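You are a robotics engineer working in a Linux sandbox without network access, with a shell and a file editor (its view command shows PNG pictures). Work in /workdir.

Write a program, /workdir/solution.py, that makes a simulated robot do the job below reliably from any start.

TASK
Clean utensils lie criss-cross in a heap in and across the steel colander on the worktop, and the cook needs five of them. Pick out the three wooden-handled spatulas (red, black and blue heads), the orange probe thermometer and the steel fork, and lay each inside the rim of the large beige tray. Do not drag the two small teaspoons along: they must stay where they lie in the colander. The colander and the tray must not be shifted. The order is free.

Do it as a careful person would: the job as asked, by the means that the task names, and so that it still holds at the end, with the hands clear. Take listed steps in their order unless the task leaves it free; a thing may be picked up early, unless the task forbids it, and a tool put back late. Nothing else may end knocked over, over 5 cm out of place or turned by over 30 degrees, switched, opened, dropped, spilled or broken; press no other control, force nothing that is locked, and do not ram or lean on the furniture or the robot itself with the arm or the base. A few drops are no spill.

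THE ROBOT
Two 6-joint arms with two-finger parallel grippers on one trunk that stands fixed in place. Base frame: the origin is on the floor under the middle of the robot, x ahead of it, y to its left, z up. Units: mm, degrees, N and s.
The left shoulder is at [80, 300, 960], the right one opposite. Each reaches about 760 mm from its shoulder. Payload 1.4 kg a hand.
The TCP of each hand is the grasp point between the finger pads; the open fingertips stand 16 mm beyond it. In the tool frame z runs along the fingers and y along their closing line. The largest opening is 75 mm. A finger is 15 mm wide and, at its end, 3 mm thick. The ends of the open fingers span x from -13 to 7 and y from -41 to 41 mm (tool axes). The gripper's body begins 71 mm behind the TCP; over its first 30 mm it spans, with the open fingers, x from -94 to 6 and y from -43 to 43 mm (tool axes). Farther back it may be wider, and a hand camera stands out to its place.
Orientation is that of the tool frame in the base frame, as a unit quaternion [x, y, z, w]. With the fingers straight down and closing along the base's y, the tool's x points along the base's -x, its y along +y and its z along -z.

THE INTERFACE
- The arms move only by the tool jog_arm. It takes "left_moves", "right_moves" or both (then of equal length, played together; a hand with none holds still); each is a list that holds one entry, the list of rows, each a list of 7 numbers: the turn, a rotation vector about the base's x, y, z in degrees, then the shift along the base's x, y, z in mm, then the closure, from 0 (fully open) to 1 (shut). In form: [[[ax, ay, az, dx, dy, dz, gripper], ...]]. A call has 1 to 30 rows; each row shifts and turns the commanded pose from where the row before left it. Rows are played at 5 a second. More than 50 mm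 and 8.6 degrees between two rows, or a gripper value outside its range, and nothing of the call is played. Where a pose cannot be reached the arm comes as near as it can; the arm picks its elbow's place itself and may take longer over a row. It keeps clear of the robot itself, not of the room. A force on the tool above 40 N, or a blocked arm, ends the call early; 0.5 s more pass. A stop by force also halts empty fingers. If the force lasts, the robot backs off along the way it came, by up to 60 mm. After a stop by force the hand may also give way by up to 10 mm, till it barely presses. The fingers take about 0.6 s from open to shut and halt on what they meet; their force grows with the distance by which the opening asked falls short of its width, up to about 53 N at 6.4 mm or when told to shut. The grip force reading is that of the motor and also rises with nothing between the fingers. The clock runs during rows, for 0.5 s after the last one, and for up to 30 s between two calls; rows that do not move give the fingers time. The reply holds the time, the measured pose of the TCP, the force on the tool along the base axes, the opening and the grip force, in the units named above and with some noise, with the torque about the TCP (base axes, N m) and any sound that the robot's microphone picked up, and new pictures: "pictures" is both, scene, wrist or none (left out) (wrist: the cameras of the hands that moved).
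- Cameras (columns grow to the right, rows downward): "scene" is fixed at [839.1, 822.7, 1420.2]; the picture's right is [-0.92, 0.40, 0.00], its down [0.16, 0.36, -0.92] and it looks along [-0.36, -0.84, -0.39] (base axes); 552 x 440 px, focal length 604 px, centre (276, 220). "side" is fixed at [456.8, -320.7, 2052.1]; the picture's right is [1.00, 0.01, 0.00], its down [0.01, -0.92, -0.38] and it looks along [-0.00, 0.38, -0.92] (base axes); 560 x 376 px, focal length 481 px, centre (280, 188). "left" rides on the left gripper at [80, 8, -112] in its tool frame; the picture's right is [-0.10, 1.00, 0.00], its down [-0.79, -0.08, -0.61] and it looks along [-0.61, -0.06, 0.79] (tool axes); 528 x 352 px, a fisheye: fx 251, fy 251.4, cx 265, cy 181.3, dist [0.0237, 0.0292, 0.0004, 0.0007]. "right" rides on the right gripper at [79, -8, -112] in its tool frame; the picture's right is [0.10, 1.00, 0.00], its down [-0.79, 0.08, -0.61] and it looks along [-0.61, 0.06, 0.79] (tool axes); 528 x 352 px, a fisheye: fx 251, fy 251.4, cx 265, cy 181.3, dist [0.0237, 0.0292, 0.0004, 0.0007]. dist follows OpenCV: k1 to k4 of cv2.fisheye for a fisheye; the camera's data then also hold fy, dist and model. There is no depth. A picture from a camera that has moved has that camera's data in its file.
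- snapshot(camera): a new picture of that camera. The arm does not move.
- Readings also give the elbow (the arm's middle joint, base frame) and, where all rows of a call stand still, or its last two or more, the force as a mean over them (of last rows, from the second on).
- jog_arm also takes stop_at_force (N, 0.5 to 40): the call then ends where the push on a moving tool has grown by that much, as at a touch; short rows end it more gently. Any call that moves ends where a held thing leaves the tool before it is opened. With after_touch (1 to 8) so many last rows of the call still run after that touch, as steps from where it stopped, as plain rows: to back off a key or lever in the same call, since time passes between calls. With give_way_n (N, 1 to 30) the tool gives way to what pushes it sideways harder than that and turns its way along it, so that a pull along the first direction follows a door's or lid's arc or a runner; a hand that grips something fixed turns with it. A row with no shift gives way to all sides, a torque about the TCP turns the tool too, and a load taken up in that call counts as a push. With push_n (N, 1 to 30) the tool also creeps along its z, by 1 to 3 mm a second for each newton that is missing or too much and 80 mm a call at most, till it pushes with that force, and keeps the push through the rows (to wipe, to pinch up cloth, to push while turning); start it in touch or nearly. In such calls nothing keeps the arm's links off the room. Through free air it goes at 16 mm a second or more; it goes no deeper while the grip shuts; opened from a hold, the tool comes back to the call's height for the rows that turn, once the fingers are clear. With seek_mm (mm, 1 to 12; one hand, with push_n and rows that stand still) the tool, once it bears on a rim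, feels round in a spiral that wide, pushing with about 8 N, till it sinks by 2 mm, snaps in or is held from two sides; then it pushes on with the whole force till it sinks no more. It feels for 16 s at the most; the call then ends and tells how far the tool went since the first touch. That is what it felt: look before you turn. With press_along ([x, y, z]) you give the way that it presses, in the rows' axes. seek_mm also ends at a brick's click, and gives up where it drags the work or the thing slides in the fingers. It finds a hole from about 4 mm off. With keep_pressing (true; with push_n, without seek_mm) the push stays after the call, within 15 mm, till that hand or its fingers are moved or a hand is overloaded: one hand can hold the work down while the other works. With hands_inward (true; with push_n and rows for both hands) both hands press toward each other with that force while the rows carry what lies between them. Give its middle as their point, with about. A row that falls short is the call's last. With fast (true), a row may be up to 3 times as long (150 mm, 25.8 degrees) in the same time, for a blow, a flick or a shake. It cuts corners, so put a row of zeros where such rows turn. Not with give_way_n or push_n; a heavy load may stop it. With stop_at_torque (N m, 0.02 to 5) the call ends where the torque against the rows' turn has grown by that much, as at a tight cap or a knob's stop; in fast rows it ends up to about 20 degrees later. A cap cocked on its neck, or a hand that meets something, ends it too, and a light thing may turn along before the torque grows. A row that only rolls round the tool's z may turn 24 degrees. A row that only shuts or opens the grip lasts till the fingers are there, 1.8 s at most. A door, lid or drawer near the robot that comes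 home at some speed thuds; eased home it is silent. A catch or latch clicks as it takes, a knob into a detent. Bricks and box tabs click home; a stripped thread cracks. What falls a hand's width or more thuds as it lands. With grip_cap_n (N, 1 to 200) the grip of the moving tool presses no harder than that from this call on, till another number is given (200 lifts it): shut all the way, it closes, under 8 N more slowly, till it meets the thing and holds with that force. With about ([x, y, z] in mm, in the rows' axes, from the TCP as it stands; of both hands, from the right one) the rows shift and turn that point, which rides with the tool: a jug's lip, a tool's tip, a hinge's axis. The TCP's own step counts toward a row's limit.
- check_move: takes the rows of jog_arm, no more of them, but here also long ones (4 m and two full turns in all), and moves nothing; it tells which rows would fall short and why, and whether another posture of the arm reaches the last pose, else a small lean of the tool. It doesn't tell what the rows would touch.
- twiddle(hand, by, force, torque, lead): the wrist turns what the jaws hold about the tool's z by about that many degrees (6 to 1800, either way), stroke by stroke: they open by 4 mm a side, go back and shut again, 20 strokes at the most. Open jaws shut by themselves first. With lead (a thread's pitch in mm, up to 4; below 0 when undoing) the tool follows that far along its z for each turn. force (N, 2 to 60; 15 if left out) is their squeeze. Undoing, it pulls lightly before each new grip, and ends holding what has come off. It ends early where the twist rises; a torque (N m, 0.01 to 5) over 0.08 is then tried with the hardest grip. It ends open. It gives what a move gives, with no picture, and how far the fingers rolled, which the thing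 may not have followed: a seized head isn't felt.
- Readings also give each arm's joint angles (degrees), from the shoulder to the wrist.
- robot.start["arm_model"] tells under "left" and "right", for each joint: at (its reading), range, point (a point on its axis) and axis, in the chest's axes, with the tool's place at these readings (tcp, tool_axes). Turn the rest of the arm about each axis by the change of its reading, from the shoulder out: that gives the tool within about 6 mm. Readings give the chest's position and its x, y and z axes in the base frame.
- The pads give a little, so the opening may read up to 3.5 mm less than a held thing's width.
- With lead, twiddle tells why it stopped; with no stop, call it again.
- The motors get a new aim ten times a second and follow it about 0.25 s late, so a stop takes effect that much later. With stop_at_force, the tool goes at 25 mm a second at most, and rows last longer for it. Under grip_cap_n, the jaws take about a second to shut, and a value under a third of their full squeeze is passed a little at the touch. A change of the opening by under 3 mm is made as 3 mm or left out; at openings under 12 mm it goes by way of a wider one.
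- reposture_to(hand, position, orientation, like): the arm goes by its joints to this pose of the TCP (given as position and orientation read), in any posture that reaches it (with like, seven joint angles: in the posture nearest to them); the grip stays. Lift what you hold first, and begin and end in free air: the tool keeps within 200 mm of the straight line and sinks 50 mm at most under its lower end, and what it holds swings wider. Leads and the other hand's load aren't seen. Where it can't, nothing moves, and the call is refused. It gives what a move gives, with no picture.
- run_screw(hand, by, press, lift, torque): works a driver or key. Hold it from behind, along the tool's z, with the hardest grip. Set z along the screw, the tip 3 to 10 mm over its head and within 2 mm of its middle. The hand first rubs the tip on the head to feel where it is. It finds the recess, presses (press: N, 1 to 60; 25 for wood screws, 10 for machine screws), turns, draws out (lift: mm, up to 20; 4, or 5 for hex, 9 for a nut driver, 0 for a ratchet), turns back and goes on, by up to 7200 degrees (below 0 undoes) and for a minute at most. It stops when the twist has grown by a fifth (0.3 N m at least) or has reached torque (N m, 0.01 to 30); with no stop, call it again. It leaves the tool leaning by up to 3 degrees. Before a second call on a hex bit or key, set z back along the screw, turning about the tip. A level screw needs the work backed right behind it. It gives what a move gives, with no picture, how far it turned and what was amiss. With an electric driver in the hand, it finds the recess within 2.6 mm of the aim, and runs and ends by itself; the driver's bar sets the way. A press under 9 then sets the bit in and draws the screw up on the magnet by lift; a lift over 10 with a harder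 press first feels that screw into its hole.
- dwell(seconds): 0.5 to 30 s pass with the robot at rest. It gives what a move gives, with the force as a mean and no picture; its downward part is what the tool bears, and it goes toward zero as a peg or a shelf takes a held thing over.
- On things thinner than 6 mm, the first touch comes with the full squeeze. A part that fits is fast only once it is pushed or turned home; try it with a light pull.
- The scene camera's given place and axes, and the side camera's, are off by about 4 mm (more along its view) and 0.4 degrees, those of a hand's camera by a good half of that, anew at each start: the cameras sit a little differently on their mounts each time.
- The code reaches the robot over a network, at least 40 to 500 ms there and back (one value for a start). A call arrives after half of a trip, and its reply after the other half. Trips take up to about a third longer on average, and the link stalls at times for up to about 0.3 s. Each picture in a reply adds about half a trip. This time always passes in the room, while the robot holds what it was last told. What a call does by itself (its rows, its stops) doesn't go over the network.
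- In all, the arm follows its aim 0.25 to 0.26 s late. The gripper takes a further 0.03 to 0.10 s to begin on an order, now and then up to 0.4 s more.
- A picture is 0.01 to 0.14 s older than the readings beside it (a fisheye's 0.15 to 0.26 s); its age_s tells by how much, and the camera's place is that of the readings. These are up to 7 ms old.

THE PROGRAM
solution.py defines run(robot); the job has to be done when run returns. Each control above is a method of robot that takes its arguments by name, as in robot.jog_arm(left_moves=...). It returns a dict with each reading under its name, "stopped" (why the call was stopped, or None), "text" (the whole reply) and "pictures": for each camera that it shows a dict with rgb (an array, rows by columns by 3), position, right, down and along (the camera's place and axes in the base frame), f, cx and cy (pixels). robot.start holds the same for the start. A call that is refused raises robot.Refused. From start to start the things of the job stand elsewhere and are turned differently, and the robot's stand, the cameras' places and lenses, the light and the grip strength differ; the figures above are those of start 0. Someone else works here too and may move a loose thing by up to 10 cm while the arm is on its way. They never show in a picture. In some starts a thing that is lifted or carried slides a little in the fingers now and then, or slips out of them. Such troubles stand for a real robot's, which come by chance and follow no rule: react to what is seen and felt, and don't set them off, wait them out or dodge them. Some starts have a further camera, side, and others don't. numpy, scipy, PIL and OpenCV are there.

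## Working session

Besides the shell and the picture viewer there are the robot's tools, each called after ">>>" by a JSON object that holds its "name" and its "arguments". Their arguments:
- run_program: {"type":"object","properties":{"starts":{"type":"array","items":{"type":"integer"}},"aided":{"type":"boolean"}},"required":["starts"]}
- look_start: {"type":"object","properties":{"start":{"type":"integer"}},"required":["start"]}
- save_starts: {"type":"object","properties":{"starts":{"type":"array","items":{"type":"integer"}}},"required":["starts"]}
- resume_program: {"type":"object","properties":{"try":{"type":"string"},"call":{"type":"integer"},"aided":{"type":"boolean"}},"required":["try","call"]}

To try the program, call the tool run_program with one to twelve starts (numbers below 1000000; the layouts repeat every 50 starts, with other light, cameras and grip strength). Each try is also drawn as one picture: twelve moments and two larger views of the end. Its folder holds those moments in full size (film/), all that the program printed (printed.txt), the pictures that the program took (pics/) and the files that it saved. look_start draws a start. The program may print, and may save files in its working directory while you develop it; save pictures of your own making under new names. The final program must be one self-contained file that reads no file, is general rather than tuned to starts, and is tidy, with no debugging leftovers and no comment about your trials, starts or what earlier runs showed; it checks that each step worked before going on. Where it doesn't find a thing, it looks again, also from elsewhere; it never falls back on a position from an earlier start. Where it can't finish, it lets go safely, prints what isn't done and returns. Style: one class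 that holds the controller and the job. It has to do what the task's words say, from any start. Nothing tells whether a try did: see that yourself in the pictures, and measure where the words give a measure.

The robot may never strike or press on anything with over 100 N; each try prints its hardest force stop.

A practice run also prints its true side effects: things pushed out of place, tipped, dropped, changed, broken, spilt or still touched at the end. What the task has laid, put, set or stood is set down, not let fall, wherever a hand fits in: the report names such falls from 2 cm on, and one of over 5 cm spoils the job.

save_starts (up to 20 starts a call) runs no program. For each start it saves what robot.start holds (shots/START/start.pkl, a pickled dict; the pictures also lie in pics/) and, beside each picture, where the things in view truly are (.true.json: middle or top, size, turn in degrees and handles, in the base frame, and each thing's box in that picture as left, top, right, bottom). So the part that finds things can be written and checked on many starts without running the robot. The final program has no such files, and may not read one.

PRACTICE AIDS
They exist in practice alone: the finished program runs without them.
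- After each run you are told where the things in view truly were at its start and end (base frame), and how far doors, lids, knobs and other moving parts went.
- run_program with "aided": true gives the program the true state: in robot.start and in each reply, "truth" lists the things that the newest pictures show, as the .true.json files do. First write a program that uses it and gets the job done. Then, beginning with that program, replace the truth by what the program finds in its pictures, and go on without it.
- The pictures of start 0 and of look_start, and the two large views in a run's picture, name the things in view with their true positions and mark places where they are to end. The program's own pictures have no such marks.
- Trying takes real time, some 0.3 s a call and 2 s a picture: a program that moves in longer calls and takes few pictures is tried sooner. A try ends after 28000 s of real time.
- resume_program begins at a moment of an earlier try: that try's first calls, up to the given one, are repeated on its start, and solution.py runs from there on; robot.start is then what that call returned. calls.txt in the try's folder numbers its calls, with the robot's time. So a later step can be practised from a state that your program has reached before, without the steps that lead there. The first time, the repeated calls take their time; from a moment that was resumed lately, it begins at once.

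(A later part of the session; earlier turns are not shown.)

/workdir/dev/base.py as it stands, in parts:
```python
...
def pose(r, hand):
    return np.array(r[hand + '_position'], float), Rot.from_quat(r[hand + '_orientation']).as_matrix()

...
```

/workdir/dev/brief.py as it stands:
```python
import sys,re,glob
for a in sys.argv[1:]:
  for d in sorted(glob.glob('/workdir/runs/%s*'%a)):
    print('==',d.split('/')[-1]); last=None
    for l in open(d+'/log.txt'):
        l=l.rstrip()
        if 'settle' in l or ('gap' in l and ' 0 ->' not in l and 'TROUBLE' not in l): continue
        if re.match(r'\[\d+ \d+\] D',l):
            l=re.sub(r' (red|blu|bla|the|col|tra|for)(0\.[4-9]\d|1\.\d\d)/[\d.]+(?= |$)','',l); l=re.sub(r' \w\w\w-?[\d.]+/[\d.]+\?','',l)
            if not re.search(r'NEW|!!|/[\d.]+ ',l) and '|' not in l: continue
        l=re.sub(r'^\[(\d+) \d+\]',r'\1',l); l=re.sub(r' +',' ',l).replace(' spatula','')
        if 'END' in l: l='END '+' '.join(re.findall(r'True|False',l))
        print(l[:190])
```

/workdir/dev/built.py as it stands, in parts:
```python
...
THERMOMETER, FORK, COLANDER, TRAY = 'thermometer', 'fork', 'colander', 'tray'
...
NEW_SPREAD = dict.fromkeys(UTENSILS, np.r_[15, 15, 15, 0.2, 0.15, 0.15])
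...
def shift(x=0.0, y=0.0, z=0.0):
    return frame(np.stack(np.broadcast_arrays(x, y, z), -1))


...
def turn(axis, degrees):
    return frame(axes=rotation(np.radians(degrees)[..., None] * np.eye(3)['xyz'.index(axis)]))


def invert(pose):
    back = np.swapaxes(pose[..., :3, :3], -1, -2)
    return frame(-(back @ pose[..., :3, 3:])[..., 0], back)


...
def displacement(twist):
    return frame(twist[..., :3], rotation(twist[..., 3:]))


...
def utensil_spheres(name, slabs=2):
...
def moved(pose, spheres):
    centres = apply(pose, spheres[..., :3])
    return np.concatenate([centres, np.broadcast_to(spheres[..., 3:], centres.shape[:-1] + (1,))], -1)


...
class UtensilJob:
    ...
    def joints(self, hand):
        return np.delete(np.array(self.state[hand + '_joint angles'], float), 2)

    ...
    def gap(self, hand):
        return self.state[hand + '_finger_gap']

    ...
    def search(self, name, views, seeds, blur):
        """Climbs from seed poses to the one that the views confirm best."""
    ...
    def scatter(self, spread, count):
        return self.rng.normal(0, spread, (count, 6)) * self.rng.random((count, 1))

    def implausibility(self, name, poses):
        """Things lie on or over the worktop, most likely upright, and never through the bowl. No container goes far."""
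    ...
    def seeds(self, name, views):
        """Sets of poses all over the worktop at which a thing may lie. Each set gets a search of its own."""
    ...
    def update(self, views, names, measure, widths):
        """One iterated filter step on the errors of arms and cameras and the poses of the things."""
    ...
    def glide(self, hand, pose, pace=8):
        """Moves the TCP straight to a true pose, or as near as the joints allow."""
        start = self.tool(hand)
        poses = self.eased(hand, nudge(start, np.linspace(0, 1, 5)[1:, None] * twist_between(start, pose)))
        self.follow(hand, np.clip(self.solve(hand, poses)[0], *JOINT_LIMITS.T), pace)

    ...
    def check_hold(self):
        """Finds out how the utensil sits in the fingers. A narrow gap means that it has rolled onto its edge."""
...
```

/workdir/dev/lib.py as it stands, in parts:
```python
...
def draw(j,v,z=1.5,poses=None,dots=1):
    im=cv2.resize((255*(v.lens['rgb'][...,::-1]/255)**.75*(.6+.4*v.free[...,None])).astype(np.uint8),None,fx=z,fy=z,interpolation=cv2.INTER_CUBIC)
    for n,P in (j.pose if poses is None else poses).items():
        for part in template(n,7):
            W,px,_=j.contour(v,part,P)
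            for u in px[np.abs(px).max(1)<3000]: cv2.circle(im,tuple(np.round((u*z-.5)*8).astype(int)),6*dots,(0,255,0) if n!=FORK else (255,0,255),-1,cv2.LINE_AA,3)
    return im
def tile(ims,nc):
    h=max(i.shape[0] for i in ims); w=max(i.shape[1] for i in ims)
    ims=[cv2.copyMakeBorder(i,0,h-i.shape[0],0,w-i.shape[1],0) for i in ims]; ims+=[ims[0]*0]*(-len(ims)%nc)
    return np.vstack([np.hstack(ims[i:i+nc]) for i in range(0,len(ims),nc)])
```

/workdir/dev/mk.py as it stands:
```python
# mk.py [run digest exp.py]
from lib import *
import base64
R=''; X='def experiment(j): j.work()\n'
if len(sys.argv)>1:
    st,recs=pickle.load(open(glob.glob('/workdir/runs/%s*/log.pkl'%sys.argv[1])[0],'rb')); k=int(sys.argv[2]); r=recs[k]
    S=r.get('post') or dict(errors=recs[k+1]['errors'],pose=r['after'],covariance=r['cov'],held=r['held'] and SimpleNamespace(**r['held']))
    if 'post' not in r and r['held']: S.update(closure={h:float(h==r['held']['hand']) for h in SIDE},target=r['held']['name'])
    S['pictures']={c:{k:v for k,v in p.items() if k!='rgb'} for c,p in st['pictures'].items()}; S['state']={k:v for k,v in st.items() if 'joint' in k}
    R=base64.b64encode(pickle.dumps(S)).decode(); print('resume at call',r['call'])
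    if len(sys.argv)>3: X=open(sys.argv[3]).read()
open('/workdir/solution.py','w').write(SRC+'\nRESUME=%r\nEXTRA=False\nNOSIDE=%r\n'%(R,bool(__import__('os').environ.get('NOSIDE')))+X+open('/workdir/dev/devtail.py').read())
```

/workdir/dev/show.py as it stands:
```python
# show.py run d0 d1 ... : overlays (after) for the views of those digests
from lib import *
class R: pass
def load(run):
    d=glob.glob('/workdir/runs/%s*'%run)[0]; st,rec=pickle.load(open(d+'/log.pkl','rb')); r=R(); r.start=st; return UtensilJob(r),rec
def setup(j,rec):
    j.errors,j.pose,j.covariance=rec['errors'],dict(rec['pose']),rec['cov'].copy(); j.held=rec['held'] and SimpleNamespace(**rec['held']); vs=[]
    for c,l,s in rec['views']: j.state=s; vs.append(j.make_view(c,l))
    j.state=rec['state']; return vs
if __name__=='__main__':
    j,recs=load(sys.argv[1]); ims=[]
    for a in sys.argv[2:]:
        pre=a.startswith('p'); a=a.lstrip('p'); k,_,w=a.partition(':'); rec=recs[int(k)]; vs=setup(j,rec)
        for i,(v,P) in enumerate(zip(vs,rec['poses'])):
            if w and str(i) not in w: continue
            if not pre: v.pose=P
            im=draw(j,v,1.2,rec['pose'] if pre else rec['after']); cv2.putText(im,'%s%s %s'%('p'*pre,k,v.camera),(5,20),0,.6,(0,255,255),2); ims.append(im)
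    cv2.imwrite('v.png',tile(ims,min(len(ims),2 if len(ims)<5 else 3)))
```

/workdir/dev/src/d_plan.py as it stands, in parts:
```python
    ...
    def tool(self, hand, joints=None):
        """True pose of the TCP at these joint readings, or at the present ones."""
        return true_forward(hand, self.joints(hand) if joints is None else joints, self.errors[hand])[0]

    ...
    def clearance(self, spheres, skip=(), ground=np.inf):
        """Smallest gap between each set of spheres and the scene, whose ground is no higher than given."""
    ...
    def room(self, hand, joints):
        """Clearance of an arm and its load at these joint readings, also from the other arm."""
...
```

>>> {"name": "run_program", "arguments": {"starts": [304,319,330,336,339,340,344,346]}}

```text
start 304: the program ran to its end; ended at 649 s after 364 calls; force stops 0; side effects: none; picture: runs/020_start304/film.png
truly, at the start (base frame, mm): silicone spatula middle [656.0, 109.0, 1085.0], turned 40.0 degrees; serving tray middle [505.0, -238.0, 924.0], turned 0.0 degrees; turner middle [661.0, 107.0, 1072.0], turned 130.0 degrees; dough scraper middle [657.0, 105.0, 1063.0], turned 80.0 degrees; probe thermometer middle [660.0, 111.0, 1048.0], turned 40.0 degrees; fork middle [638.0, 123.0, 996.0], turned 142.0 degrees; dishwasher program dial middle [373.0, -475.0, 777.0], turned to 0.0 degrees (shut 0.0, open 240.0); dishwasher power button middle [382.0, -416.0, 771.0], slid to -0.0 (shut 0.0, open 2.0); washing machine soap drawer middle [522.0, 280.0, 770.0], slid to 0.0 (shut 0.0, open 200.0); washing machine program dial middle [431.0, 102.0, 776.0], turned to -0.0 degrees (shut 0.0, open 315.0); thermometer button middle [588.0, 51.0, 1059.0], slid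 to -0.0 (shut 0.0, open 4.0); colander middle [658.0, 110.0, 988.0], turned 0.0 degrees; teaspoon middle [660.0, 111.0, 953.0], turned 20.0 degrees; dishwasher start button middle [382.0, -754.0, 771.0], slid to -0.0 (shut 0.0, open 2.0); granite board middle [698.0, 178.0, 918.0], turned 0.0 degrees
truly, at the end (base frame, mm): silicone spatula middle [504.0, -317.0, 919.0], turned 0.0 degrees; serving tray middle [505.0, -239.0, 924.0], turned 0.0 degrees; turner middle [506.0, -167.0, 919.0], turned -180.0 degrees; dough scraper middle [505.0, -240.0, 919.0], turned 0.0 degrees; probe thermometer middle [491.0, -282.0, 923.0], turned -2.0 degrees; fork middle [464.0, -210.0, 916.0], turned 0.0 degrees; thermometer button middle [397.0, -279.0, 935.0], slid to -0.0 (shut 0.0, open 4.0)
truly, parts that move: dishwasher program dial turns from 0 (shut) to 240 (open) degrees: 0 at the start, 0 to 0 on the way, 0 at the end; dishwasher power button slides from 0 (shut) to 2 (open) mm: -0 at the start, -0 to -0 on the way, -0 at the end; washing machine soap drawer slides from 0 (shut) to 200 (open) mm: 0 at the start, 0 to 0 on the way, 0 at the end; washing machine program dial turns from 0 (shut) to 315 (open) degrees: -0 at the start, -0 to -0 on the way, -0 at the end; thermometer button slides from 0 (shut) to 4 (open) mm: -0 at the start, -0 to -0 on the way, -0 at the end; dishwasher start button slides from 0 (shut) to 2 (open) mm: -0 at the start, -0 to -0 on the way, -0 at the end; kitchen spray trigger turns from 0 (shut) to 22 (open) degrees: -0 at the start, -0 to -0 on the way, -0 at the end; washing machine start button slides from 0 (shut) to 2 (open) mm: -0 at the start, -0 to -0 on the way, -0 at the end
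Setback: no grasp reaches the thermometer
All five utensils lie on the tray.

start 319: the program ran to its end; ended at 656 s after 467 calls; force stops 0; side effects: none; picture: runs/020_start319/film.png
truly, at the start (base frame, mm): silicone spatula middle [643.0, -140.0, 1085.0], turned 40.0 degrees; serving tray middle [455.0, -488.0, 924.0], turned 0.0 degrees; turner middle [648.0, -143.0, 1072.0], turned 130.0 degrees; dough scraper middle [644.0, -145.0, 1063.0], turned 80.0 degrees; probe thermometer middle [647.0, -139.0, 1048.0], turned 40.0 degrees; fork middle [625.0, -127.0, 996.0], turned 142.0 degrees; dishwasher power button middle [332.0, -666.0, 771.0], slid to -0.0 (shut 0.0, open 2.0); dishwasher program dial middle [323.0, -725.0, 777.0], turned to 0.0 degrees (shut 0.0, open 240.0); washing machine soap drawer middle [472.0, 30.0, 770.0], slid to 0.0 (shut 0.0, open 200.0); thermometer button middle [575.0, -199.0, 1059.0], slid to -0.0 (shut 0.0, open 4.0); washing machine program dial middle [381.0, -148.0, 776.0], turned to -0.0 degrees (shut 0.0, open 315.0)
truly, at the end (base frame, mm): silicone spatula middle [455.0, -568.0, 919.0], turned 0.0 degrees; serving tray middle [455.0, -487.0, 924.0], turned 0.0 degrees; turner middle [454.0, -488.0, 919.0], turned 0.0 degrees; dough scraper middle [455.0, -413.0, 919.0], turned 0.0 degrees; probe thermometer middle [482.0, -530.0, 923.0], turned -1.0 degrees; fork middle [412.0, -453.0, 916.0], turned -180.0 degrees; thermometer button middle [388.0, -529.0, 935.0], slid to -0.0 (shut 0.0, open 4.0)
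truly, parts that move: dishwasher power button slides from 0 (shut) to 2 (open) mm: -0 at the start, -0 to -0 on the way, -0 at the end; dishwasher program dial turns from 0 (shut) to 240 (open) degrees: 0 at the start, 0 to 0 on the way, 0 at the end; washing machine soap drawer slides from 0 (shut) to 200 (open) mm: 0 at the start, 0 to 0 on the way, 0 at the end; thermometer button slides from 0 (shut) to 4 (open) mm: -0 at the start, -0 to -0 on the way, -0 at the end; washing machine program dial turns from 0 (shut) to 315 (open) degrees: -0 at the start, -0 to -0 on the way, -0 at the end; kitchen spray trigger turns from 0 (shut) to 22 (open) degrees: -0 at the start, -0 to -0 on the way, -0 at the end
All five utensils lie on the tray.

start 330: the program ran to its end; ended at 785 s after 372 calls; force stops 0; side effects: none; picture: runs/020_start330/film.png
truly, at the start (base frame, mm): silicone spatula middle [631.0, 210.0, 1084.0], turned 40.0 degrees; serving tray middle [455.0, -138.0, 924.0], turned 0.0 degrees; turner middle [635.0, 207.0, 1072.0], turned 130.0 degrees; dough scraper middle [631.0, 205.0, 1063.0], turned 80.0 degrees; probe thermometer middle [634.0, 211.0, 1048.0], turned 40.0 degrees; fork middle [612.0, 223.0, 996.0], turned 142.0 degrees; dishwasher program dial middle [323.0, -375.0, 777.0], turned to 0.0 degrees (shut 0.0, open 240.0); thermometer button middle [562.0, 151.0, 1059.0], slid to -0.0 (shut 0.0, open 4.0); dishwasher power button middle [332.0, -316.0, 771.0], slid to -0.0 (shut 0.0, open 2.0); washing machine soap drawer middle [472.0, 380.0, 770.0], slid to 0.0 (shut 0.0, open 200.0); dishwasher start button middle [332.0, -654.0, 771.0], slid to -0.0 (shut 0.0, open 2.0); colander middle [632.0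, 210.0, 988.0], turned 0.0 degrees; teaspoon middle [634.0, 211.0, 953.0], turned 20.0 degrees; granite board middle [672.0, 278.0, 918.0], turned 0.0 degrees; coffee capsule middle [624.0, -446.0, 929.0], turned 0.0 degrees; coffee capsule middle [624.0, -400.0, 929.0], turned 0.0 degrees
truly, at the end (base frame, mm): silicone spatula middle [454.0, -218.0, 919.0], turned -180.0 degrees; serving tray middle [455.0, -138.0, 924.0], turned 0.0 degrees; turner middle [453.0, -61.0, 919.0], turned -180.0 degrees; dough scraper middle [452.0, -139.0, 919.0], turned 0.0 degrees; probe thermometer middle [484.0, -98.0, 923.0], turned 7.0 degrees; fork middle [498.0, -191.0, 916.0], turned 0.0 degrees
truly, parts that move: dishwasher program dial turns from 0 (shut) to 240 (open) degrees: 0 at the start, 0 to 0 on the way, 0 at the end; thermometer button slides from 0 (shut) to 4 (open) mm: -0 at the start, -0 to -0 on the way, -0 at the end; dishwasher power button slides from 0 (shut) to 2 (open) mm: -0 at the start, -0 to -0 on the way, -0 at the end; washing machine soap drawer slides from 0 (shut) to 200 (open) mm: 0 at the start, 0 to 0 on the way, 0 at the end; dishwasher start button slides from 0 (shut) to 2 (open) mm: -0 at the start, -0 to -0 on the way, -0 at the end; kitchen spray trigger turns from 0 (shut) to 22 (open) degrees: -0 at the start, -0 to -0 on the way, -0 at the end; washing machine start button slides from 0 (shut) to 2 (open) mm: -0 at the start, -0 to -0 on the way, -0 at the end; washing machine power button slides from 0 (shut) to 2 (open) mm: -0 at the start, -0 to -0 on the way, -0 at the end
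All five utensils lie on the tray.

start 336: the program ran to its end; ended at 1272 s after 669 calls; force stops 0; side effects: fork was dropped, not set down; fork was let fall 5 cm into its place; picture: runs/020_start336/film.png
truly, at the start (base frame, mm): silicone spatula middle [689.0, 209.0, 1085.0], turned 40.0 degrees; serving tray middle [505.0, -138.0, 924.0], turned 0.0 degrees; turner middle [694.0, 207.0, 1072.0], turned 130.0 degrees; dough scraper middle [690.0, 205.0, 1063.0], turned 80.0 degrees; probe thermometer middle [693.0, 211.0, 1048.0], turned 40.0 degrees; fork middle [671.0, 223.0, 996.0], turned 142.0 degrees; dishwasher program dial middle [373.0, -375.0, 777.0], turned to 0.0 degrees (shut 0.0, open 240.0); dishwasher power button middle [382.0, -316.0, 771.0], slid to -0.0 (shut 0.0, open 2.0); washing machine program dial middle [431.0, 202.0, 776.0], turned to -0.0 degrees (shut 0.0, open 315.0); washing machine soap drawer middle [522.0, 380.0, 770.0], slid to 0.0 (shut 0.0, open 200.0); washing machine power button middle [439.0, 49.0, 760.0], slid to -0.0 (shut 0.0, open 2.0); dishwasher start button middle [382.0, -654.0, 771.0], slid to -0.0 (shut 0.0, open 2.0); washing machine start button middle [439.0, -56.0, 760.0], slid to -0.0 (shut 0.0, open 2.0); coffee capsule middle [674.0, -354.0, 929.0], turned 0.0 degrees; coffee capsule middle [674.0, -400.0, 929.0], turned 0.0 degrees; coffee capsule middle [674.0, -446.0, 929.0], turned 0.0 degrees
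truly, at the end (base frame, mm): silicone spatula middle [505.0, -218.0, 919.0], turned 0.0 degrees; serving tray middle [505.0, -138.0, 924.0], turned 0.0 degrees; turner middle [506.0, -61.0, 919.0], turned -180.0 degrees; dough scraper middle [505.0, -137.0, 919.0], turned 0.0 degrees; probe thermometer middle [477.0, -183.0, 923.0], turned -3.0 degrees; fork middle [666.0, 216.0, 996.0], turned 151.0 degrees; thermometer button middle [383.0, -178.0, 935.0], slid to -0.0 (shut 0.0, open 4.0)
truly, parts that move: dishwasher program dial turns from 0 (shut) to 240 (open) degrees: 0 at the start, 0 to 0 on the way, 0 at the end; dishwasher power button slides from 0 (shut) to 2 (open) mm: -0 at the start, -0 to -0 on the way, -0 at the end; washing machine program dial turns from 0 (shut) to 315 (open) degrees: -0 at the start, -0 to -0 on the way, -0 at the end; washing machine soap drawer slides from 0 (shut) to 200 (open) mm: 0 at the start, 0 to 0 on the way, 0 at the end; washing machine power button slides from 0 (shut) to 2 (open) mm: -0 at the start, -0 to -0 on the way, -0 at the end; dishwasher start button slides from 0 (shut) to 2 (open) mm: -0 at the start, -0 to -0 on the way, -0 at the end; washing machine start button slides from 0 (shut) to 2 (open) mm: -0 at the start, -0 to -0 on the way, -0 at the end; thermometer button slides from 0 (shut) to 4 (open) mm: -0 at the start, -0 to -0 on the way, -0 at the end
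Setback: the left arm was stopped: stopped in row 5 (left hand): the held thing left the tool; the commanded pose is now the measured one
Setback: no grasp reaches the fork
Setback: no grasp reaches the fork
Setback: no grasp reaches the fork
Setback: no grasp reaches the fork
Setback: no grasp reaches the fork
Setback: no grasp reaches the fork
Setback: no grasp reaches the fork
Setback: no grasp reaches the fork
Setback: no grasp reaches the fork
Setback: no grasp reaches the fork
Setback: no grasp reaches the fork
Setback: no grasp reaches the fork
Setback: no grasp reaches the fork
Setback: no grasp reaches the fork
Setback: no grasp reaches the fork
Setback: no grasp reaches the fork
Setback: no grasp reaches the fork
Not on the tray: fork

start 339: the program ran to its end; ended at 678 s after 347 calls; force stops 0; side effects: none; picture: runs/020_start339/film.png
truly, at the start (base frame, mm): silicone spatula middle [648.0, 160.0, 1085.0], turned 40.0 degrees; serving tray middle [455.0, -188.0, 924.0], turned 0.0 degrees; turner middle [653.0, 157.0, 1072.0], turned 130.0 degrees; dough scraper middle [649.0, 155.0, 1063.0], turned 80.0 degrees; probe thermometer middle [652.0, 161.0, 1048.0], turned 40.0 degrees; fork middle [630.0, 173.0, 996.0], turned 142.0 degrees; dishwasher program dial middle [323.0, -425.0, 777.0], turned to 0.0 degrees (shut 0.0, open 240.0); dishwasher power button middle [332.0, -366.0, 771.0], slid to -0.0 (shut 0.0, open 2.0); washing machine soap drawer middle [472.0, 330.0, 770.0], slid to 0.0 (shut 0.0, open 200.0); thermometer button middle [580.0, 101.0, 1059.0], slid to -0.0 (shut 0.0, open 4.0); dishwasher start button middle [332.0, -704.0, 771.0], slid to -0.0 (shut 0.0, open 2.0); colander middle [650.0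, 160.0, 988.0], turned 0.0 degrees; teaspoon middle [652.0, 161.0, 953.0], turned 20.0 degrees; coffee capsule middle [624.0, -450.0, 929.0], turned 0.0 degrees; coffee capsule middle [624.0, -496.0, 929.0], turned 0.0 degrees; coffee capsule middle [624.0, -404.0, 929.0], turned 0.0 degrees
truly, at the end (base frame, mm): silicone spatula middle [456.0, -269.0, 919.0], turned 0.0 degrees; serving tray middle [455.0, -188.0, 924.0], turned 0.0 degrees; turner middle [454.0, -115.0, 919.0], turned 180.0 degrees; dough scraper middle [456.0, -188.0, 919.0], turned 0.0 degrees; probe thermometer middle [428.0, -232.0, 923.0], turned 1.0 degrees; fork middle [413.0, -161.0, 916.0], turned 0.0 degrees; thermometer button middle [334.0, -233.0, 935.0], slid to -0.0 (shut 0.0, open 4.0)
truly, parts that move: dishwasher program dial turns from 0 (shut) to 240 (open) degrees: 0 at the start, 0 to 0 on the way, 0 at the end; dishwasher power button slides from 0 (shut) to 2 (open) mm: -0 at the start, -0 to -0 on the way, -0 at the end; washing machine soap drawer slides from 0 (shut) to 200 (open) mm: 0 at the start, 0 to 0 on the way, 0 at the end; thermometer button slides from 0 (shut) to 4 (open) mm: -0 at the start, -0 to -0 on the way, -0 at the end; dishwasher start button slides from 0 (shut) to 2 (open) mm: -0 at the start, -0 to -0 on the way, -0 at the end; kitchen spray trigger turns from 0 (shut) to 22 (open) degrees: -0 at the start, -0 to -0 on the way, -0 at the end; washing machine start button slides from 0 (shut) to 2 (open) mm: -0 at the start, -0 to -0 on the way, -0 at the end; washing machine power button slides from 0 (shut) to 2 (open) mm: -0 at the start, -0 to -0 on the way, -0 at the end
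Setback: no grasp reaches the thermometer
All five utensils lie on the tray.

start 340: the program ran to its end; ended at 632 s after 369 calls; force stops 0; side effects: none; picture: runs/020_start340/film.png
truly, at the start (base frame, mm): silicone spatula middle [526.0, 112.0, 1075.0], turned 39.0 degrees; serving tray middle [605.0, -238.0, 924.0], turned 0.0 degrees; turner middle [532.0, 106.0, 1065.0], turned 130.0 degrees; dough scraper middle [528.0, 105.0, 1054.0], turned 80.0 degrees; probe thermometer middle [559.0, 125.0, 1010.0], turned 36.0 degrees; fork middle [513.0, 129.0, 995.0], turned 143.0 degrees; dishwasher power button middle [482.0, -416.0, 771.0], slid to -0.0 (shut 0.0, open 2.0); dishwasher program dial middle [473.0, -475.0, 777.0], turned to 0.0 degrees (shut 0.0, open 240.0); granite board middle [569.0, 178.0, 916.0], turned 0.0 degrees; washing machine start button middle [539.0, -156.0, 760.0], slid to -0.0 (shut 0.0, open 2.0); colander middle [528.0, 110.0, 986.0], turned 0.0 degrees; teaspoon middle [531.0, 111.0, 951.0], turned 20.0 degrees; washing machine program dial middle [531.0, 102.0, 776.0], turned to -0.0 degrees (shut 0.0, open 315.0); washing machine soap drawer middle [622.0, 280.0, 770.0], slid to 0.0 (shut 0.0, open 200.0); teaspoon middle [619.0, 110.0, 929.0], turned 110.0 degrees; washing machine power button middle [539.0, -51.0, 760.0], slid to -0.0 (shut 0.0, open 2.0)
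truly, at the end (base frame, mm): silicone spatula middle [605.0, -318.0, 919.0], turned 0.0 degrees; serving tray middle [605.0, -238.0, 924.0], turned 0.0 degrees; turner middle [604.0, -237.0, 919.0], turned 1.0 degrees; dough scraper middle [601.0, -160.0, 919.0], turned 0.0 degrees; probe thermometer middle [576.0, -202.0, 923.0], turned 0.0 degrees; fork middle [575.0, -225.0, 926.0], turned -131.0 degrees; thermometer button middle [482.0, -202.0, 935.0], slid to -0.0 (shut 0.0, open 4.0)
truly, parts that move: dishwasher power button slides from 0 (shut) to 2 (open) mm: -0 at the start, -0 to -0 on the way, -0 at the end; dishwasher program dial turns from 0 (shut) to 240 (open) degrees: 0 at the start, 0 to 0 on the way, 0 at the end; washing machine start button slides from 0 (shut) to 2 (open) mm: -0 at the start, -0 to -0 on the way, -0 at the end; washing machine program dial turns from 0 (shut) to 315 (open) degrees: -0 at the start, -0 to -0 on the way, -0 at the end; washing machine soap drawer slides from 0 (shut) to 200 (open) mm: 0 at the start, 0 to 0 on the way, 0 at the end; washing machine power button slides from 0 (shut) to 2 (open) mm: -0 at the start, -0 to -0 on the way, -0 at the end; thermometer button slides from 0 (shut) to 4 (open) mm: -0 at the start, -0 to -0 on the way, -0 at the end
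All five utensils lie on the tray.

start 344: the program ran to its end; ended at 561 s after 339 calls; force stops 0; side effects: none; picture: runs/020_start344/film.png
truly, at the start (base frame, mm): silicone spatula middle [643.0, 109.0, 1085.0], turned 40.0 degrees; serving tray middle [505.0, -238.0, 924.0], turned 0.0 degrees; turner middle [648.0, 107.0, 1072.0], turned 130.0 degrees; dough scraper middle [644.0, 105.0, 1063.0], turned 80.0 degrees; probe thermometer middle [647.0, 111.0, 1048.0], turned 40.0 degrees; fork middle [625.0, 123.0, 996.0], turned 142.0 degrees; dishwasher program dial middle [373.0, -475.0, 777.0], turned to 0.0 degrees (shut 0.0, open 240.0); dishwasher power button middle [382.0, -416.0, 771.0], slid to -0.0 (shut 0.0, open 2.0); washing machine soap drawer middle [522.0, 280.0, 770.0], slid to 0.0 (shut 0.0, open 200.0); washing machine program dial middle [431.0, 102.0, 776.0], turned to -0.0 degrees (shut 0.0, open 315.0); thermometer button middle [575.0, 51.0, 1059.0], slid to -0.0 (shut 0.0, open 4.0); colander middle [645.0, 110.0, 988.0], turned 0.0 degrees; teaspoon middle [647.0, 111.0, 953.0], turned 20.0 degrees; granite board middle [685.0, 178.0, 918.0], turned 0.0 degrees; dishwasher start button middle [382.0, -754.0, 771.0], slid to -0.0 (shut 0.0, open 2.0); coffee capsule middle [674.0, -454.0, 929.0], turned 0.0 degrees
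truly, at the end (base frame, mm): silicone spatula middle [504.0, -317.0, 919.0], turned 0.0 degrees; serving tray middle [505.0, -238.0, 924.0], turned 0.0 degrees; turner middle [506.0, -162.0, 919.0], turned 180.0 degrees; dough scraper middle [505.0, -239.0, 919.0], turned 0.0 degrees; probe thermometer middle [478.0, -280.0, 923.0], turned -2.0 degrees; fork middle [463.0, -209.0, 916.0], turned 0.0 degrees; thermometer button middle [384.0, -277.0, 935.0], slid to -0.0 (shut 0.0, open 4.0)
truly, parts that move: dishwasher program dial turns from 0 (shut) to 240 (open) degrees: 0 at the start, 0 to 0 on the way, 0 at the end; dishwasher power button slides from 0 (shut) to 2 (open) mm: -0 at the start, -0 to -0 on the way, -0 at the end; washing machine soap drawer slides from 0 (shut) to 200 (open) mm: 0 at the start, 0 to 0 on the way, 0 at the end; washing machine program dial turns from 0 (shut) to 315 (open) degrees: -0 at the start, -0 to -0 on the way, -0 at the end; thermometer button slides from 0 (shut) to 4 (open) mm: -0 at the start, -0 to -0 on the way, -0 at the end; dishwasher start button slides from 0 (shut) to 2 (open) mm: -0 at the start, -0 to -0 on the way, -0 at the end; kitchen spray trigger turns from 0 (shut) to 22 (open) degrees: -0 at the start, -0 to -0 on the way, -0 at the end; washing machine start button slides from 0 (shut) to 2 (open) mm: -0 at the start, -0 to -0 on the way, -0 at the end
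All five utensils lie on the tray.

start 346: the program ran to its end; ended at 672 s after 337 calls; force stops 0; side effects: none; picture: runs/020_start346/film.png
truly, at the start (base frame, mm): silicone spatula middle [635.0, 159.0, 1085.0], turned 40.0 degrees; serving tray middle [505.0, -188.0, 924.0], turned 0.0 degrees; turner middle [640.0, 157.0, 1072.0], turned 130.0 degrees; dough scraper middle [636.0, 155.0, 1063.0], turned 80.0 degrees; probe thermometer middle [639.0, 161.0, 1048.0], turned 40.0 degrees; fork middle [617.0, 173.0, 996.0], turned 142.0 degrees; dishwasher program dial middle [373.0, -425.0, 777.0], turned to 0.0 degrees (shut 0.0, open 240.0); dishwasher power button middle [382.0, -366.0, 771.0], slid to -0.0 (shut 0.0, open 2.0); washing machine program dial middle [431.0, 152.0, 776.0], turned to -0.0 degrees (shut 0.0, open 315.0); thermometer button middle [567.0, 101.0, 1059.0], slid to -0.0 (shut 0.0, open 4.0); washing machine soap drawer middle [522.0, 330.0, 770.0], slid to 0.0 (shut 0.0, open 200.0); colander middle [637.0, 160.0, 988.0], turned 0.0 degrees; teaspoon middle [639.0, 161.0, 953.0], turned 20.0 degrees; dishwasher start button middle [382.0, -704.0, 771.0], slid to -0.0 (shut 0.0, open 2.0); granite board middle [677.0, 228.0, 918.0], turned 0.0 degrees
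truly, at the end (base frame, mm): silicone spatula middle [506.0, -270.0, 919.0], turned 0.0 degrees; serving tray middle [505.0, -188.0, 924.0], turned 0.0 degrees; turner middle [504.0, -115.0, 919.0], turned 180.0 degrees; dough scraper middle [505.0, -189.0, 919.0], turned 0.0 degrees; probe thermometer middle [478.0, -229.0, 923.0], turned 1.0 degrees; fork middle [462.0, -160.0, 916.0], turned 0.0 degrees; thermometer button middle [384.0, -231.0, 935.0], slid to -0.0 (shut 0.0, open 4.0)
truly, parts that move: dishwasher program dial turns from 0 (shut) to 240 (open) degrees: 0 at the start, 0 to 0 on the way, 0 at the end; dishwasher power button slides from 0 (shut) to 2 (open) mm: -0 at the start, -0 to -0 on the way, -0 at the end; washing machine program dial turns from 0 (shut) to 315 (open) degrees: -0 at the start, -0 to -0 on the way, -0 at the end; thermometer button slides from 0 (shut) to 4 (open) mm: -0 at the start, -0 to -0 on the way, -0 at the end; washing machine soap drawer slides from 0 (shut) to 200 (open) mm: 0 at the start, 0 to 0 on the way, 0 at the end; dishwasher start button slides from 0 (shut) to 2 (open) mm: -0 at the start, -0 to -0 on the way, -0 at the end; kitchen spray trigger turns from 0 (shut) to 22 (open) degrees: -0 at the start, -0 to -0 on the way, -0 at the end; washing machine start button slides from 0 (shut) to 2 (open) mm: -0 at the start, -0 to -0 on the way, -0 at the end
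All five utensils lie on the tray.
```

```bash
cd /workdir/dev; python brief.py 020_start336 | sed -n '/TAKE fork/,$p' | cut -c1-170 | head -16; grep -A3 "TAKE fork" ../runs/020_start336/log.txt | head -0; grep -E "settle" ../runs/020_start336/log.txt | tail -1; echo; for s in 304 339; do grep -B1 -A3 TROUBLE ../runs/020_start$s/log.txt | cut -c1-170; done; echo; python brief.py 020_start340 | sed -n '/TAKE thermo/,$p' | cut -c1-170; grep -h "TAKE fork" ../runs/01[89]*/log.txt ../runs/020*/log.txt | cut -d' ' -f5- | grep -v "\] \[" | cut -c1-80
```

```text
341 TAKE fork left w 24 cost 24.7 u41 lean-75 roll8 skew6 off[-0.3 -0.5]
361 gap left 0 -> 23.0 56.3
366 D39 lss pre | u41 lean-77 roll8 skew-0 off[-0.1 -0.5]
367 JOG left stopped in row 5 (left hand): the held thing left the tool; the commanded pose is now the measured one [-0.1 -1.1 -0.7] ["left joints allow a turn about the 
367 TROUBLE fork the left arm was stopped: stopped in row 5 (left hand): the held thing left the tool; the commanded pose is now the measured one
384 D40 lllss for-0.14/0.7!!
399 D41 rrrss for-0.17/0.6!!
412 D42 lllss for0.01/0.8!!
438 D44 lllss for0.05/0.6!!
452 D45 lllss for-0.01/0.9>NEW0.83(382)
452 TROUBLE fork no grasp reaches the fork
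464 TROUBLE fork no grasp reaches the fork
478 TROUBLE fork no grasp reaches the fork
491 TROUBLE fork no grasp reaches the fork
504 D49 lllss for0.54/3.0>NEW0.68(53)
504 TROUBLE fork no grasp reaches the fork
[360 1367]   settle 6 [-1.1  0.2 -1.5] [ 0.   0.6 -0. ] F [4.1, -0.2, 0.9]

[206 821] D20 llss  col0.71/3.2 tra0.79/1.9 red0.76/2.0 blu0.73/2.8 bla0.83/2.8 the>NEW0.79()  
[206 821] TROUBLE thermometer no grasp reaches the thermometer
[217 873] D21 llss  col0.72/3.2 tra0.72/2.4 red0.71/2.5 blu0.71/3.1 bla0.80/3.0 the>NEW0.89()  
[218 904] TAKE thermometer right w 33 cost 4.4 u-63 lean64 roll-2 skew0 off[-0.1 -1.6] 
[219 907]   gap right 53 -> 53.0 0.1
[195 843] D20 llss  col0.74/3.4 tra0.78/2.4 red0.82/2.5 blu0.64/2.2 bla0.73/2.2 the>NEW0.77()  
[195 844] TROUBLE thermometer no grasp reaches the thermometer
[204 877] D21 llss  col0.76/3.5 tra0.78/2.4 red0.81/2.5 blu0.64/2.1 bla0.74/2.4 the>NEW0.87()  
[206 903] TAKE thermometer right w 33 cost 5.0 u-49 lean70 roll0 skew0 off[ 0. -1.] 
[207 905]   gap right 53 -> 53.6 0.1

227 TAKE thermometer right w 3.6 cost 10.6 u64 lean41 roll-12 skew0 off[-0.2 -0.8]
248 gap right 0 -> 3.1 56.9
253 D27 rss pre | u64 lean40 roll-12 skew0 off[ 0.6 -0.2]
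258 D28 rss pre | u63 lean40 roll-11 skew0 off[ 0.1 -0.1]
259 LAY cost 0.5 piv 0 h5 [-28. 36. 0.] 0
287 D30 lllss for>NEW0.72()
288 TAKE fork right w 10 cost 4.3 u20 lean-33 roll22 skew8 off[-0.2 -0.4]
310 gap right 0 -> 2.3 57.2
315 D33 rss pre for0.27/0.8!! | u20 lean-36 roll90 skew-0 off[-0.5 -0. ]
320 D34 rss pre | u22 lean-38 roll89 skew0 off[-1.6 -0.7]
320 TAKE fork left w 10 cost 19.2 u-58 lean-30 roll-20 skew-0 off[ 0.3 -0.8] [-68. 147. 177.]
327 D35 lss for0.39/0.8 | u22 lean-39 roll88 skew0 off[-1. -0.7]
333 D36 lss for0.35/0.7 | u22 lean-38 roll88 skew1 off[-0.8 -0.7]
338 gap left 0 -> 9.4 57.0
345 D37 lss pre | u-59 lean-29 roll-22 skew0 off[-0.1 -0.8]
345 SET ASIDE
358 D38 rss for0.38/0.8>NEW0.75(35)
END True True True True True
left w 24 cost 9.2 u40 lean-66 roll1 skew2 off[-0.1 -0.8] 3.0
left w 24 cost 9.3 u43 lean-66 roll0 skew-0 off[-0.  -1.2] 3.0
left w 10 cost 7.1 u15 lean-56 roll1 skew2 off[0.  0.1] 2.0
left w 10 cost 5.7 u14 lean-55 roll7 skew4 off[-0.3 -1.6] 2.0
left w 10 cost 6.4 u15 lean-55 roll10 skew4 off[-0.2 -0.7] 3.0
left w 10 cost 2.6 u6 lean-46 roll14 skew0 off[-0.4 -1.6] 1.0
left w 10 cost 5.6 u11 lean-48 roll11 skew1 off[-0.4 -1.7] 1.0
left w 10 cost 5.5 u13 lean-54 roll8 skew4 off[-0.3 -1.3] 2.0
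left w 24 cost 12.5 u42 lean-68 roll-5 skew5 off[-0.1 -0.9] 7.0
left w 24 cost 10.5 u41 lean-66 roll6 skew2 off[-0.3 -1.7] 4.0
left w 10 cost 1.9 u6 lean-45 roll3 skew-0 off[-0.  -0.9] 1.0
left w 24 cost 9.8 u39 lean-67 roll3 skew0 off[-0.1 -1.2] 3.0
left w 24 cost 10.4 u40 lean-63 roll5 skew1 off[-0.2 -1.7] 3.0
left w 24 cost 11.2 u40 lean-67 roll6 skew0 off[-0.1 -1.2] 4.0
left w 24 cost 8.8 u39 lean-67 roll0 skew1 off[-0. -1.] 3.0
left w 10 cost 1.0 u10 lean-47 roll-6 skew1 off[ 0.1 -1.1] 1.0
left w 24 cost 8.7 u43 lean-48 roll1 skew0 off[-0. -1.] 2.0
left w 24 cost 10.5 u39 lean-72 roll-0 skew1 off[-0.  -0.9] 
right w 10 cost 35.9 u11 lean-55 roll32 skew10 off[0.9 0.8] 
left w 24 cost 11.4 u41 lean-69 roll10 skew2 off[-0.5 -1.9] 
left w 24 cost 24.7 u41 lean-75 roll8 skew6 off[-0.3 -0.5] 
left w 24 cost 11.1 u40 lean-69 roll6 skew2 off[-0.3 -1.3] 
right w 10 cost 4.3 u20 lean-33 roll22 skew8 off[-0.2 -0.4] 
left w 24 cost 11.0 u40 lean-70 roll5 skew2 off[-0.2 -0.8] 
left w 24 cost 10.2 u39 lean-69 roll3 skew2 off[-0.2 -1.5] 
```

```bash
cd /workdir/dev; cat > x1.py <<'EOF'
def experiment(j):
    try:
        for k in range(8):
            j.glide('left',shift(z=14)@j.tool('left'),pace=5)
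            P=invert(j.pose[COLANDER])@j.tool('left')@invert(j.held.hold)
            print(k,j.gap('left'),P[:3,3].round(),j.room('left',j.joints('left')).round())
        j.check_hold()
    except RuntimeError as e: print(e)
EOF
python mk.py 020_start336 39 x1.py; sed -n '360,368p' ../runs/020_start336/calls.txt | cut -c1-150; python - <<'EOF'
from show import *
j,recs=load('020_start336'); rec=recs[39]; setup(j,rec); vars(j).update(rec['post'])
m=[x for x in pickle.load(open('/workdir/runs/020_start336/moves.pkl','rb')) if x[0]==367][0]
print(m[2],m[3],m[4])
for q in np.linspace(m[2],m[4],6):
    T=j.tool('left',q); P=T@invert(j.held.hold); print((invert(j.pose[COLANDER])@P)[:3,3], j.clearance(moved(P,utensil_spheres(FORK))[None],skip=[FORK]), j.room('left',q), np.degrees(np.arcsin(P[2,0])))
for k in (36,45): P=invert(recs[k]['after'][COLANDER])@recs[k]['after'][FORK]; print(P[:3,3],P[:3,0],P[:3,2])
EOF
python show.py 020_start336 38:0 39 40:0 45:0
```

```text
resume at call 366
360 612.7 s jog_arm
361 614.2 s jog_arm
362 616.3 s jog_arm
363 617.5 s dwell
364 617.7 s snapshot
365 618.0 s snapshot
366 618.4 s snapshot
367 622.8 s jog_arm
368 624.2 s jog_arm
[  1.   49.8  28.4  59.2  68.5 -24.4] [ 29.59  34.86  68.99  11.95  39.58 -50.33] [  3.3  41.7  32.2  45.8  61.6 -18.9]
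[-21.12  13.26 -31.27] [9.16] 9.15822982788086 28.307944297167783
[-15.73   3.17 -10.02] [25.75] 25.750859022140503 24.74885764788064
[-11.62  -7.03  11.77] [26.66] 26.66148829460144 21.225835599263153
[ -8.83 -17.33  34.02] [19.43] 19.434191465377808 17.743153715000744
[ -7.41 -27.67  56.64] [31.63] 31.626030683517456 14.305378332272554
[ -7.37 -38.04  79.54] [57.19] 43.13410949707031 10.917439536455
[-19.85  10.84 -54.77] [-0.74  0.47  0.49] [ 0.49 -0.12  0.86]
[ 265.77  111.5  -127.  ] [-0.07 -0.99 -0.13] [ 0.61 -0.14  0.78]
```

>>> {"name": "resume_program", "arguments": {"try": "020_start336", "call": 366}}

```text
start 336: the program ran to its end; ended at 623 s after 3 calls; force stops 0; side effects: fork was let fall 4 cm into its place; picture: runs/021_start336/film.png
truly, at the start (base frame, mm): silicone spatula middle [689.0, 209.0, 1085.0], turned 40.0 degrees; serving tray middle [505.0, -138.0, 924.0], turned 0.0 degrees; turner middle [694.0, 207.0, 1072.0], turned 130.0 degrees; dough scraper middle [690.0, 205.0, 1063.0], turned 80.0 degrees; probe thermometer middle [693.0, 211.0, 1048.0], turned 40.0 degrees; fork middle [671.0, 223.0, 996.0], turned 142.0 degrees; dishwasher program dial middle [373.0, -375.0, 777.0], turned to 0.0 degrees (shut 0.0, open 240.0); dishwasher power button middle [382.0, -316.0, 771.0], slid to -0.0 (shut 0.0, open 2.0); washing machine program dial middle [431.0, 202.0, 776.0], turned to -0.0 degrees (shut 0.0, open 315.0); washing machine soap drawer middle [522.0, 380.0, 770.0], slid to 0.0 (shut 0.0, open 200.0); washing machine power button middle [439.0, 49.0, 760.0], slid to -0.0 (shut 0.0, open 2.0); dishwasher start button middle [382.0, -654.0, 771.0], slid to -0.0 (shut 0.0, open 2.0);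 washing machine start button middle [439.0, -56.0, 760.0], slid to -0.0 (shut 0.0, open 2.0); coffee capsule middle [674.0, -354.0, 929.0], turned 0.0 degrees; coffee capsule middle [674.0, -400.0, 929.0], turned 0.0 degrees; coffee capsule middle [674.0, -446.0, 929.0], turned 0.0 degrees
truly, at the end (base frame, mm): silicone spatula middle [505.0, -218.0, 919.0], turned 0.0 degrees; serving tray middle [505.0, -138.0, 924.0], turned 0.0 degrees; turner middle [506.0, -61.0, 919.0], turned -180.0 degrees; dough scraper middle [505.0, -137.0, 919.0], turned 0.0 degrees; probe thermometer middle [477.0, -183.0, 923.0], turned -3.0 degrees; fork middle [667.0, 234.0, 1001.0], turned 152.0 degrees; colander middle [691.0, 210.0, 988.0], turned 1.0 degrees; teaspoon middle [693.0, 211.0, 953.0], turned 21.0 degrees; granite board middle [731.0, 278.0, 918.0], turned 0.0 degrees; teaspoon middle [781.0, 210.0, 930.0], turned 110.0 degrees; dish brush middle [938.0, 155.0, 1015.0], turned 0.0 degrees; brush pot middle [938.0, 155.0, 955.0], turned 0.0 degrees; washing machine soap drawer middle [522.0, 380.0, 770.0], slid to 0.0 (shut 0.0, open 200.0); washing machine program dial middle [431.0, 202.0, 776.0], turned to -0.0 degrees (shut 0.0, open 315.0); kitchen spray trigger middle [1000.0, 341.0, 1076.0], turned to -0.0 degrees (shut 0.0, open 22.0); kitchen spray middle [1025.0, 337.0, 1030.0], turned 170.0 degrees
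truly, parts that move: dishwasher program dial turns from 0 (shut) to 240 (open) degrees: 0 at the start, 0 to 0 on the way, 0 at the end; dishwasher power button slides from 0 (shut) to 2 (open) mm: -0 at the start, -0 to -0 on the way, -0 at the end; washing machine program dial turns from 0 (shut) to 315 (open) degrees: -0 at the start, -0 to -0 on the way, -0 at the end; washing machine soap drawer slides from 0 (shut) to 200 (open) mm: 0 at the start, 0 to 0 on the way, 0 at the end; washing machine power button slides from 0 (shut) to 2 (open) mm: -0 at the start, -0 to -0 on the way, -0 at the end; dishwasher start button slides from 0 (shut) to 2 (open) mm: -0 at the start, -0 to -0 on the way, -0 at the end; washing machine start button slides from 0 (shut) to 2 (open) mm: -0 at the start, -0 to -0 on the way, -0 at the end; thermometer button slides from 0 (shut) to 4 (open) mm: -0 at the start, -0 to -0 on the way, -0 at the end
0 23.0 [-22.  13. -20.] 18.0
the left arm was stopped: stopped in row 4 (left hand): the held thing left the tool; the commanded pose is now the measured one
```

View /workdir/dev/v.png

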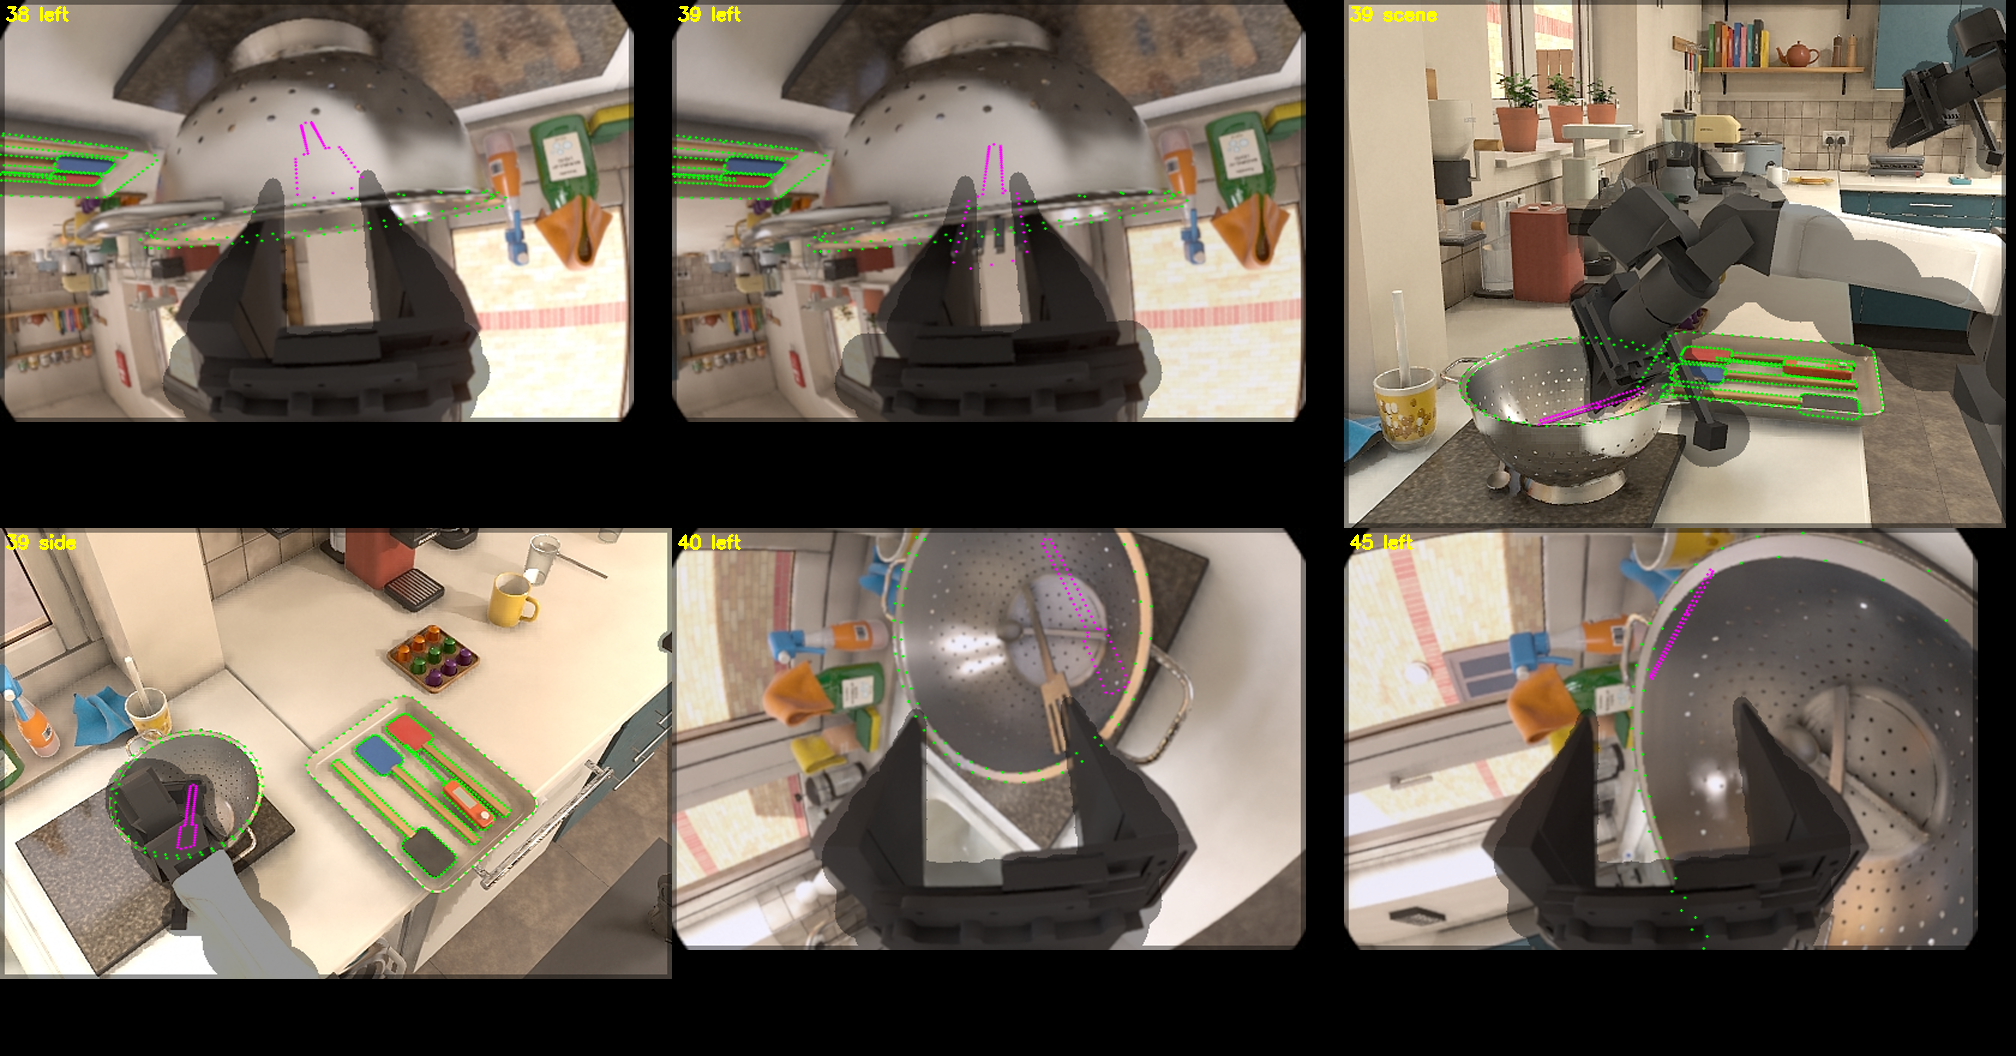

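```bash
cd /workdir/dev; cat > tf.py <<'EOF'
from show import *
j,recs=load('020_start336'); ims=[]
rec=recs[40]; vs=setup(j,rec); j.spot=rec['post']['spot']; print(j.spot,j.pose[COLANDER][:3,3],j.pose[FORK][:3,3])
for v,P in zip(vs,rec['poses']): v.pose=P
j.pose=dict(rec['after'])
for pop in (0,1):
    if pop: j.pose.pop(FORK)
    for s in range(3):
        m=j.search(FORK,vs,j.seeds(FORK,vs)[0],8); P=invert(j.pose[COLANDER])@m.pose; print(pop,P[:3,3],P[:3,0],m[1:],j.implausibility(FORK,m.pose[None]))
P=j.pose[COLANDER]@shift(-25,6,-54)@turn('z',151.)@turn('y',-29.)
m=j.search(FORK,vs,P@displacement(j.scatter(NEW_SPREAD[FORK]/3,900)),3); Q=invert(j.pose[COLANDER])@m.pose; print(Q[:3,3],Q[:3,0],m[1:],j.implausibility(FORK,m.pose[None]))
j.pose[FORK]=m.pose
cv2.imwrite('v.png',tile([draw(j,v,1.2,j.pose) for v in vs[:3]],3))
EOF
python tf.py; cat > x1.py <<'EOF'
def experiment(j):
    try:
        for k in range(3): j.state=j.robot.dwell(seconds=10); print(j.gap('left'))
        for k in range(8):
            j.glide('left',shift(z=14)@j.tool('left'),pace=5)
            print(k,j.gap('left'))
    except RuntimeError as e: print(e)
EOF
python mk.py 020_start336 39 x1.py
```

```text
[ 693.85  210.37 1005.47] [ 693.85  210.37 1045.47] [683.03 172.99 930.  ]
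0 [-25.26   5.23 -54.78] [-0.78  0.33  0.53] (np.float64(1.0764021867681053), np.float64(0.7035276650449352), np.float64(2.7120401337792637)) [0.06]
0 [-25.21   4.43 -54.24] [-0.78  0.34  0.53] (np.float64(1.0848218403521295), np.float64(0.7004718788419603), np.float64(2.7316053511705687)) [0.05]
0 [-25.28   4.15 -54.4 ] [-0.78  0.34  0.53] (np.float64(1.087497915816096), np.float64(0.702942766641157), np.float64(2.7316053511705687)) [0.06]
1 [-24.88   4.59 -53.94] [-0.78  0.35  0.52] (np.float64(1.0691178652855364), np.float64(0.6955608947427863), np.float64(2.7120401337792637)) [0.05]
1 [-25.62   4.87 -54.05] [-0.78  0.34  0.53] (np.float64(1.0817460494478037), np.float64(0.6974407933814597), np.float64(2.7316053511705687)) [0.05]
1 [-25.66   4.22 -54.73] [-0.77  0.34  0.53] (np.float64(1.0812516705734212), np.float64(0.7087193978587534), np.float64(2.6924749163879595)) [0.06]
[-24.23   4.38 -53.7 ] [-0.78  0.35  0.51] (np.float64(1.0334418845593114), np.float64(0.6640749874464141), np.float64(2.751170568561873)) [0.04]
resume at call 366
```

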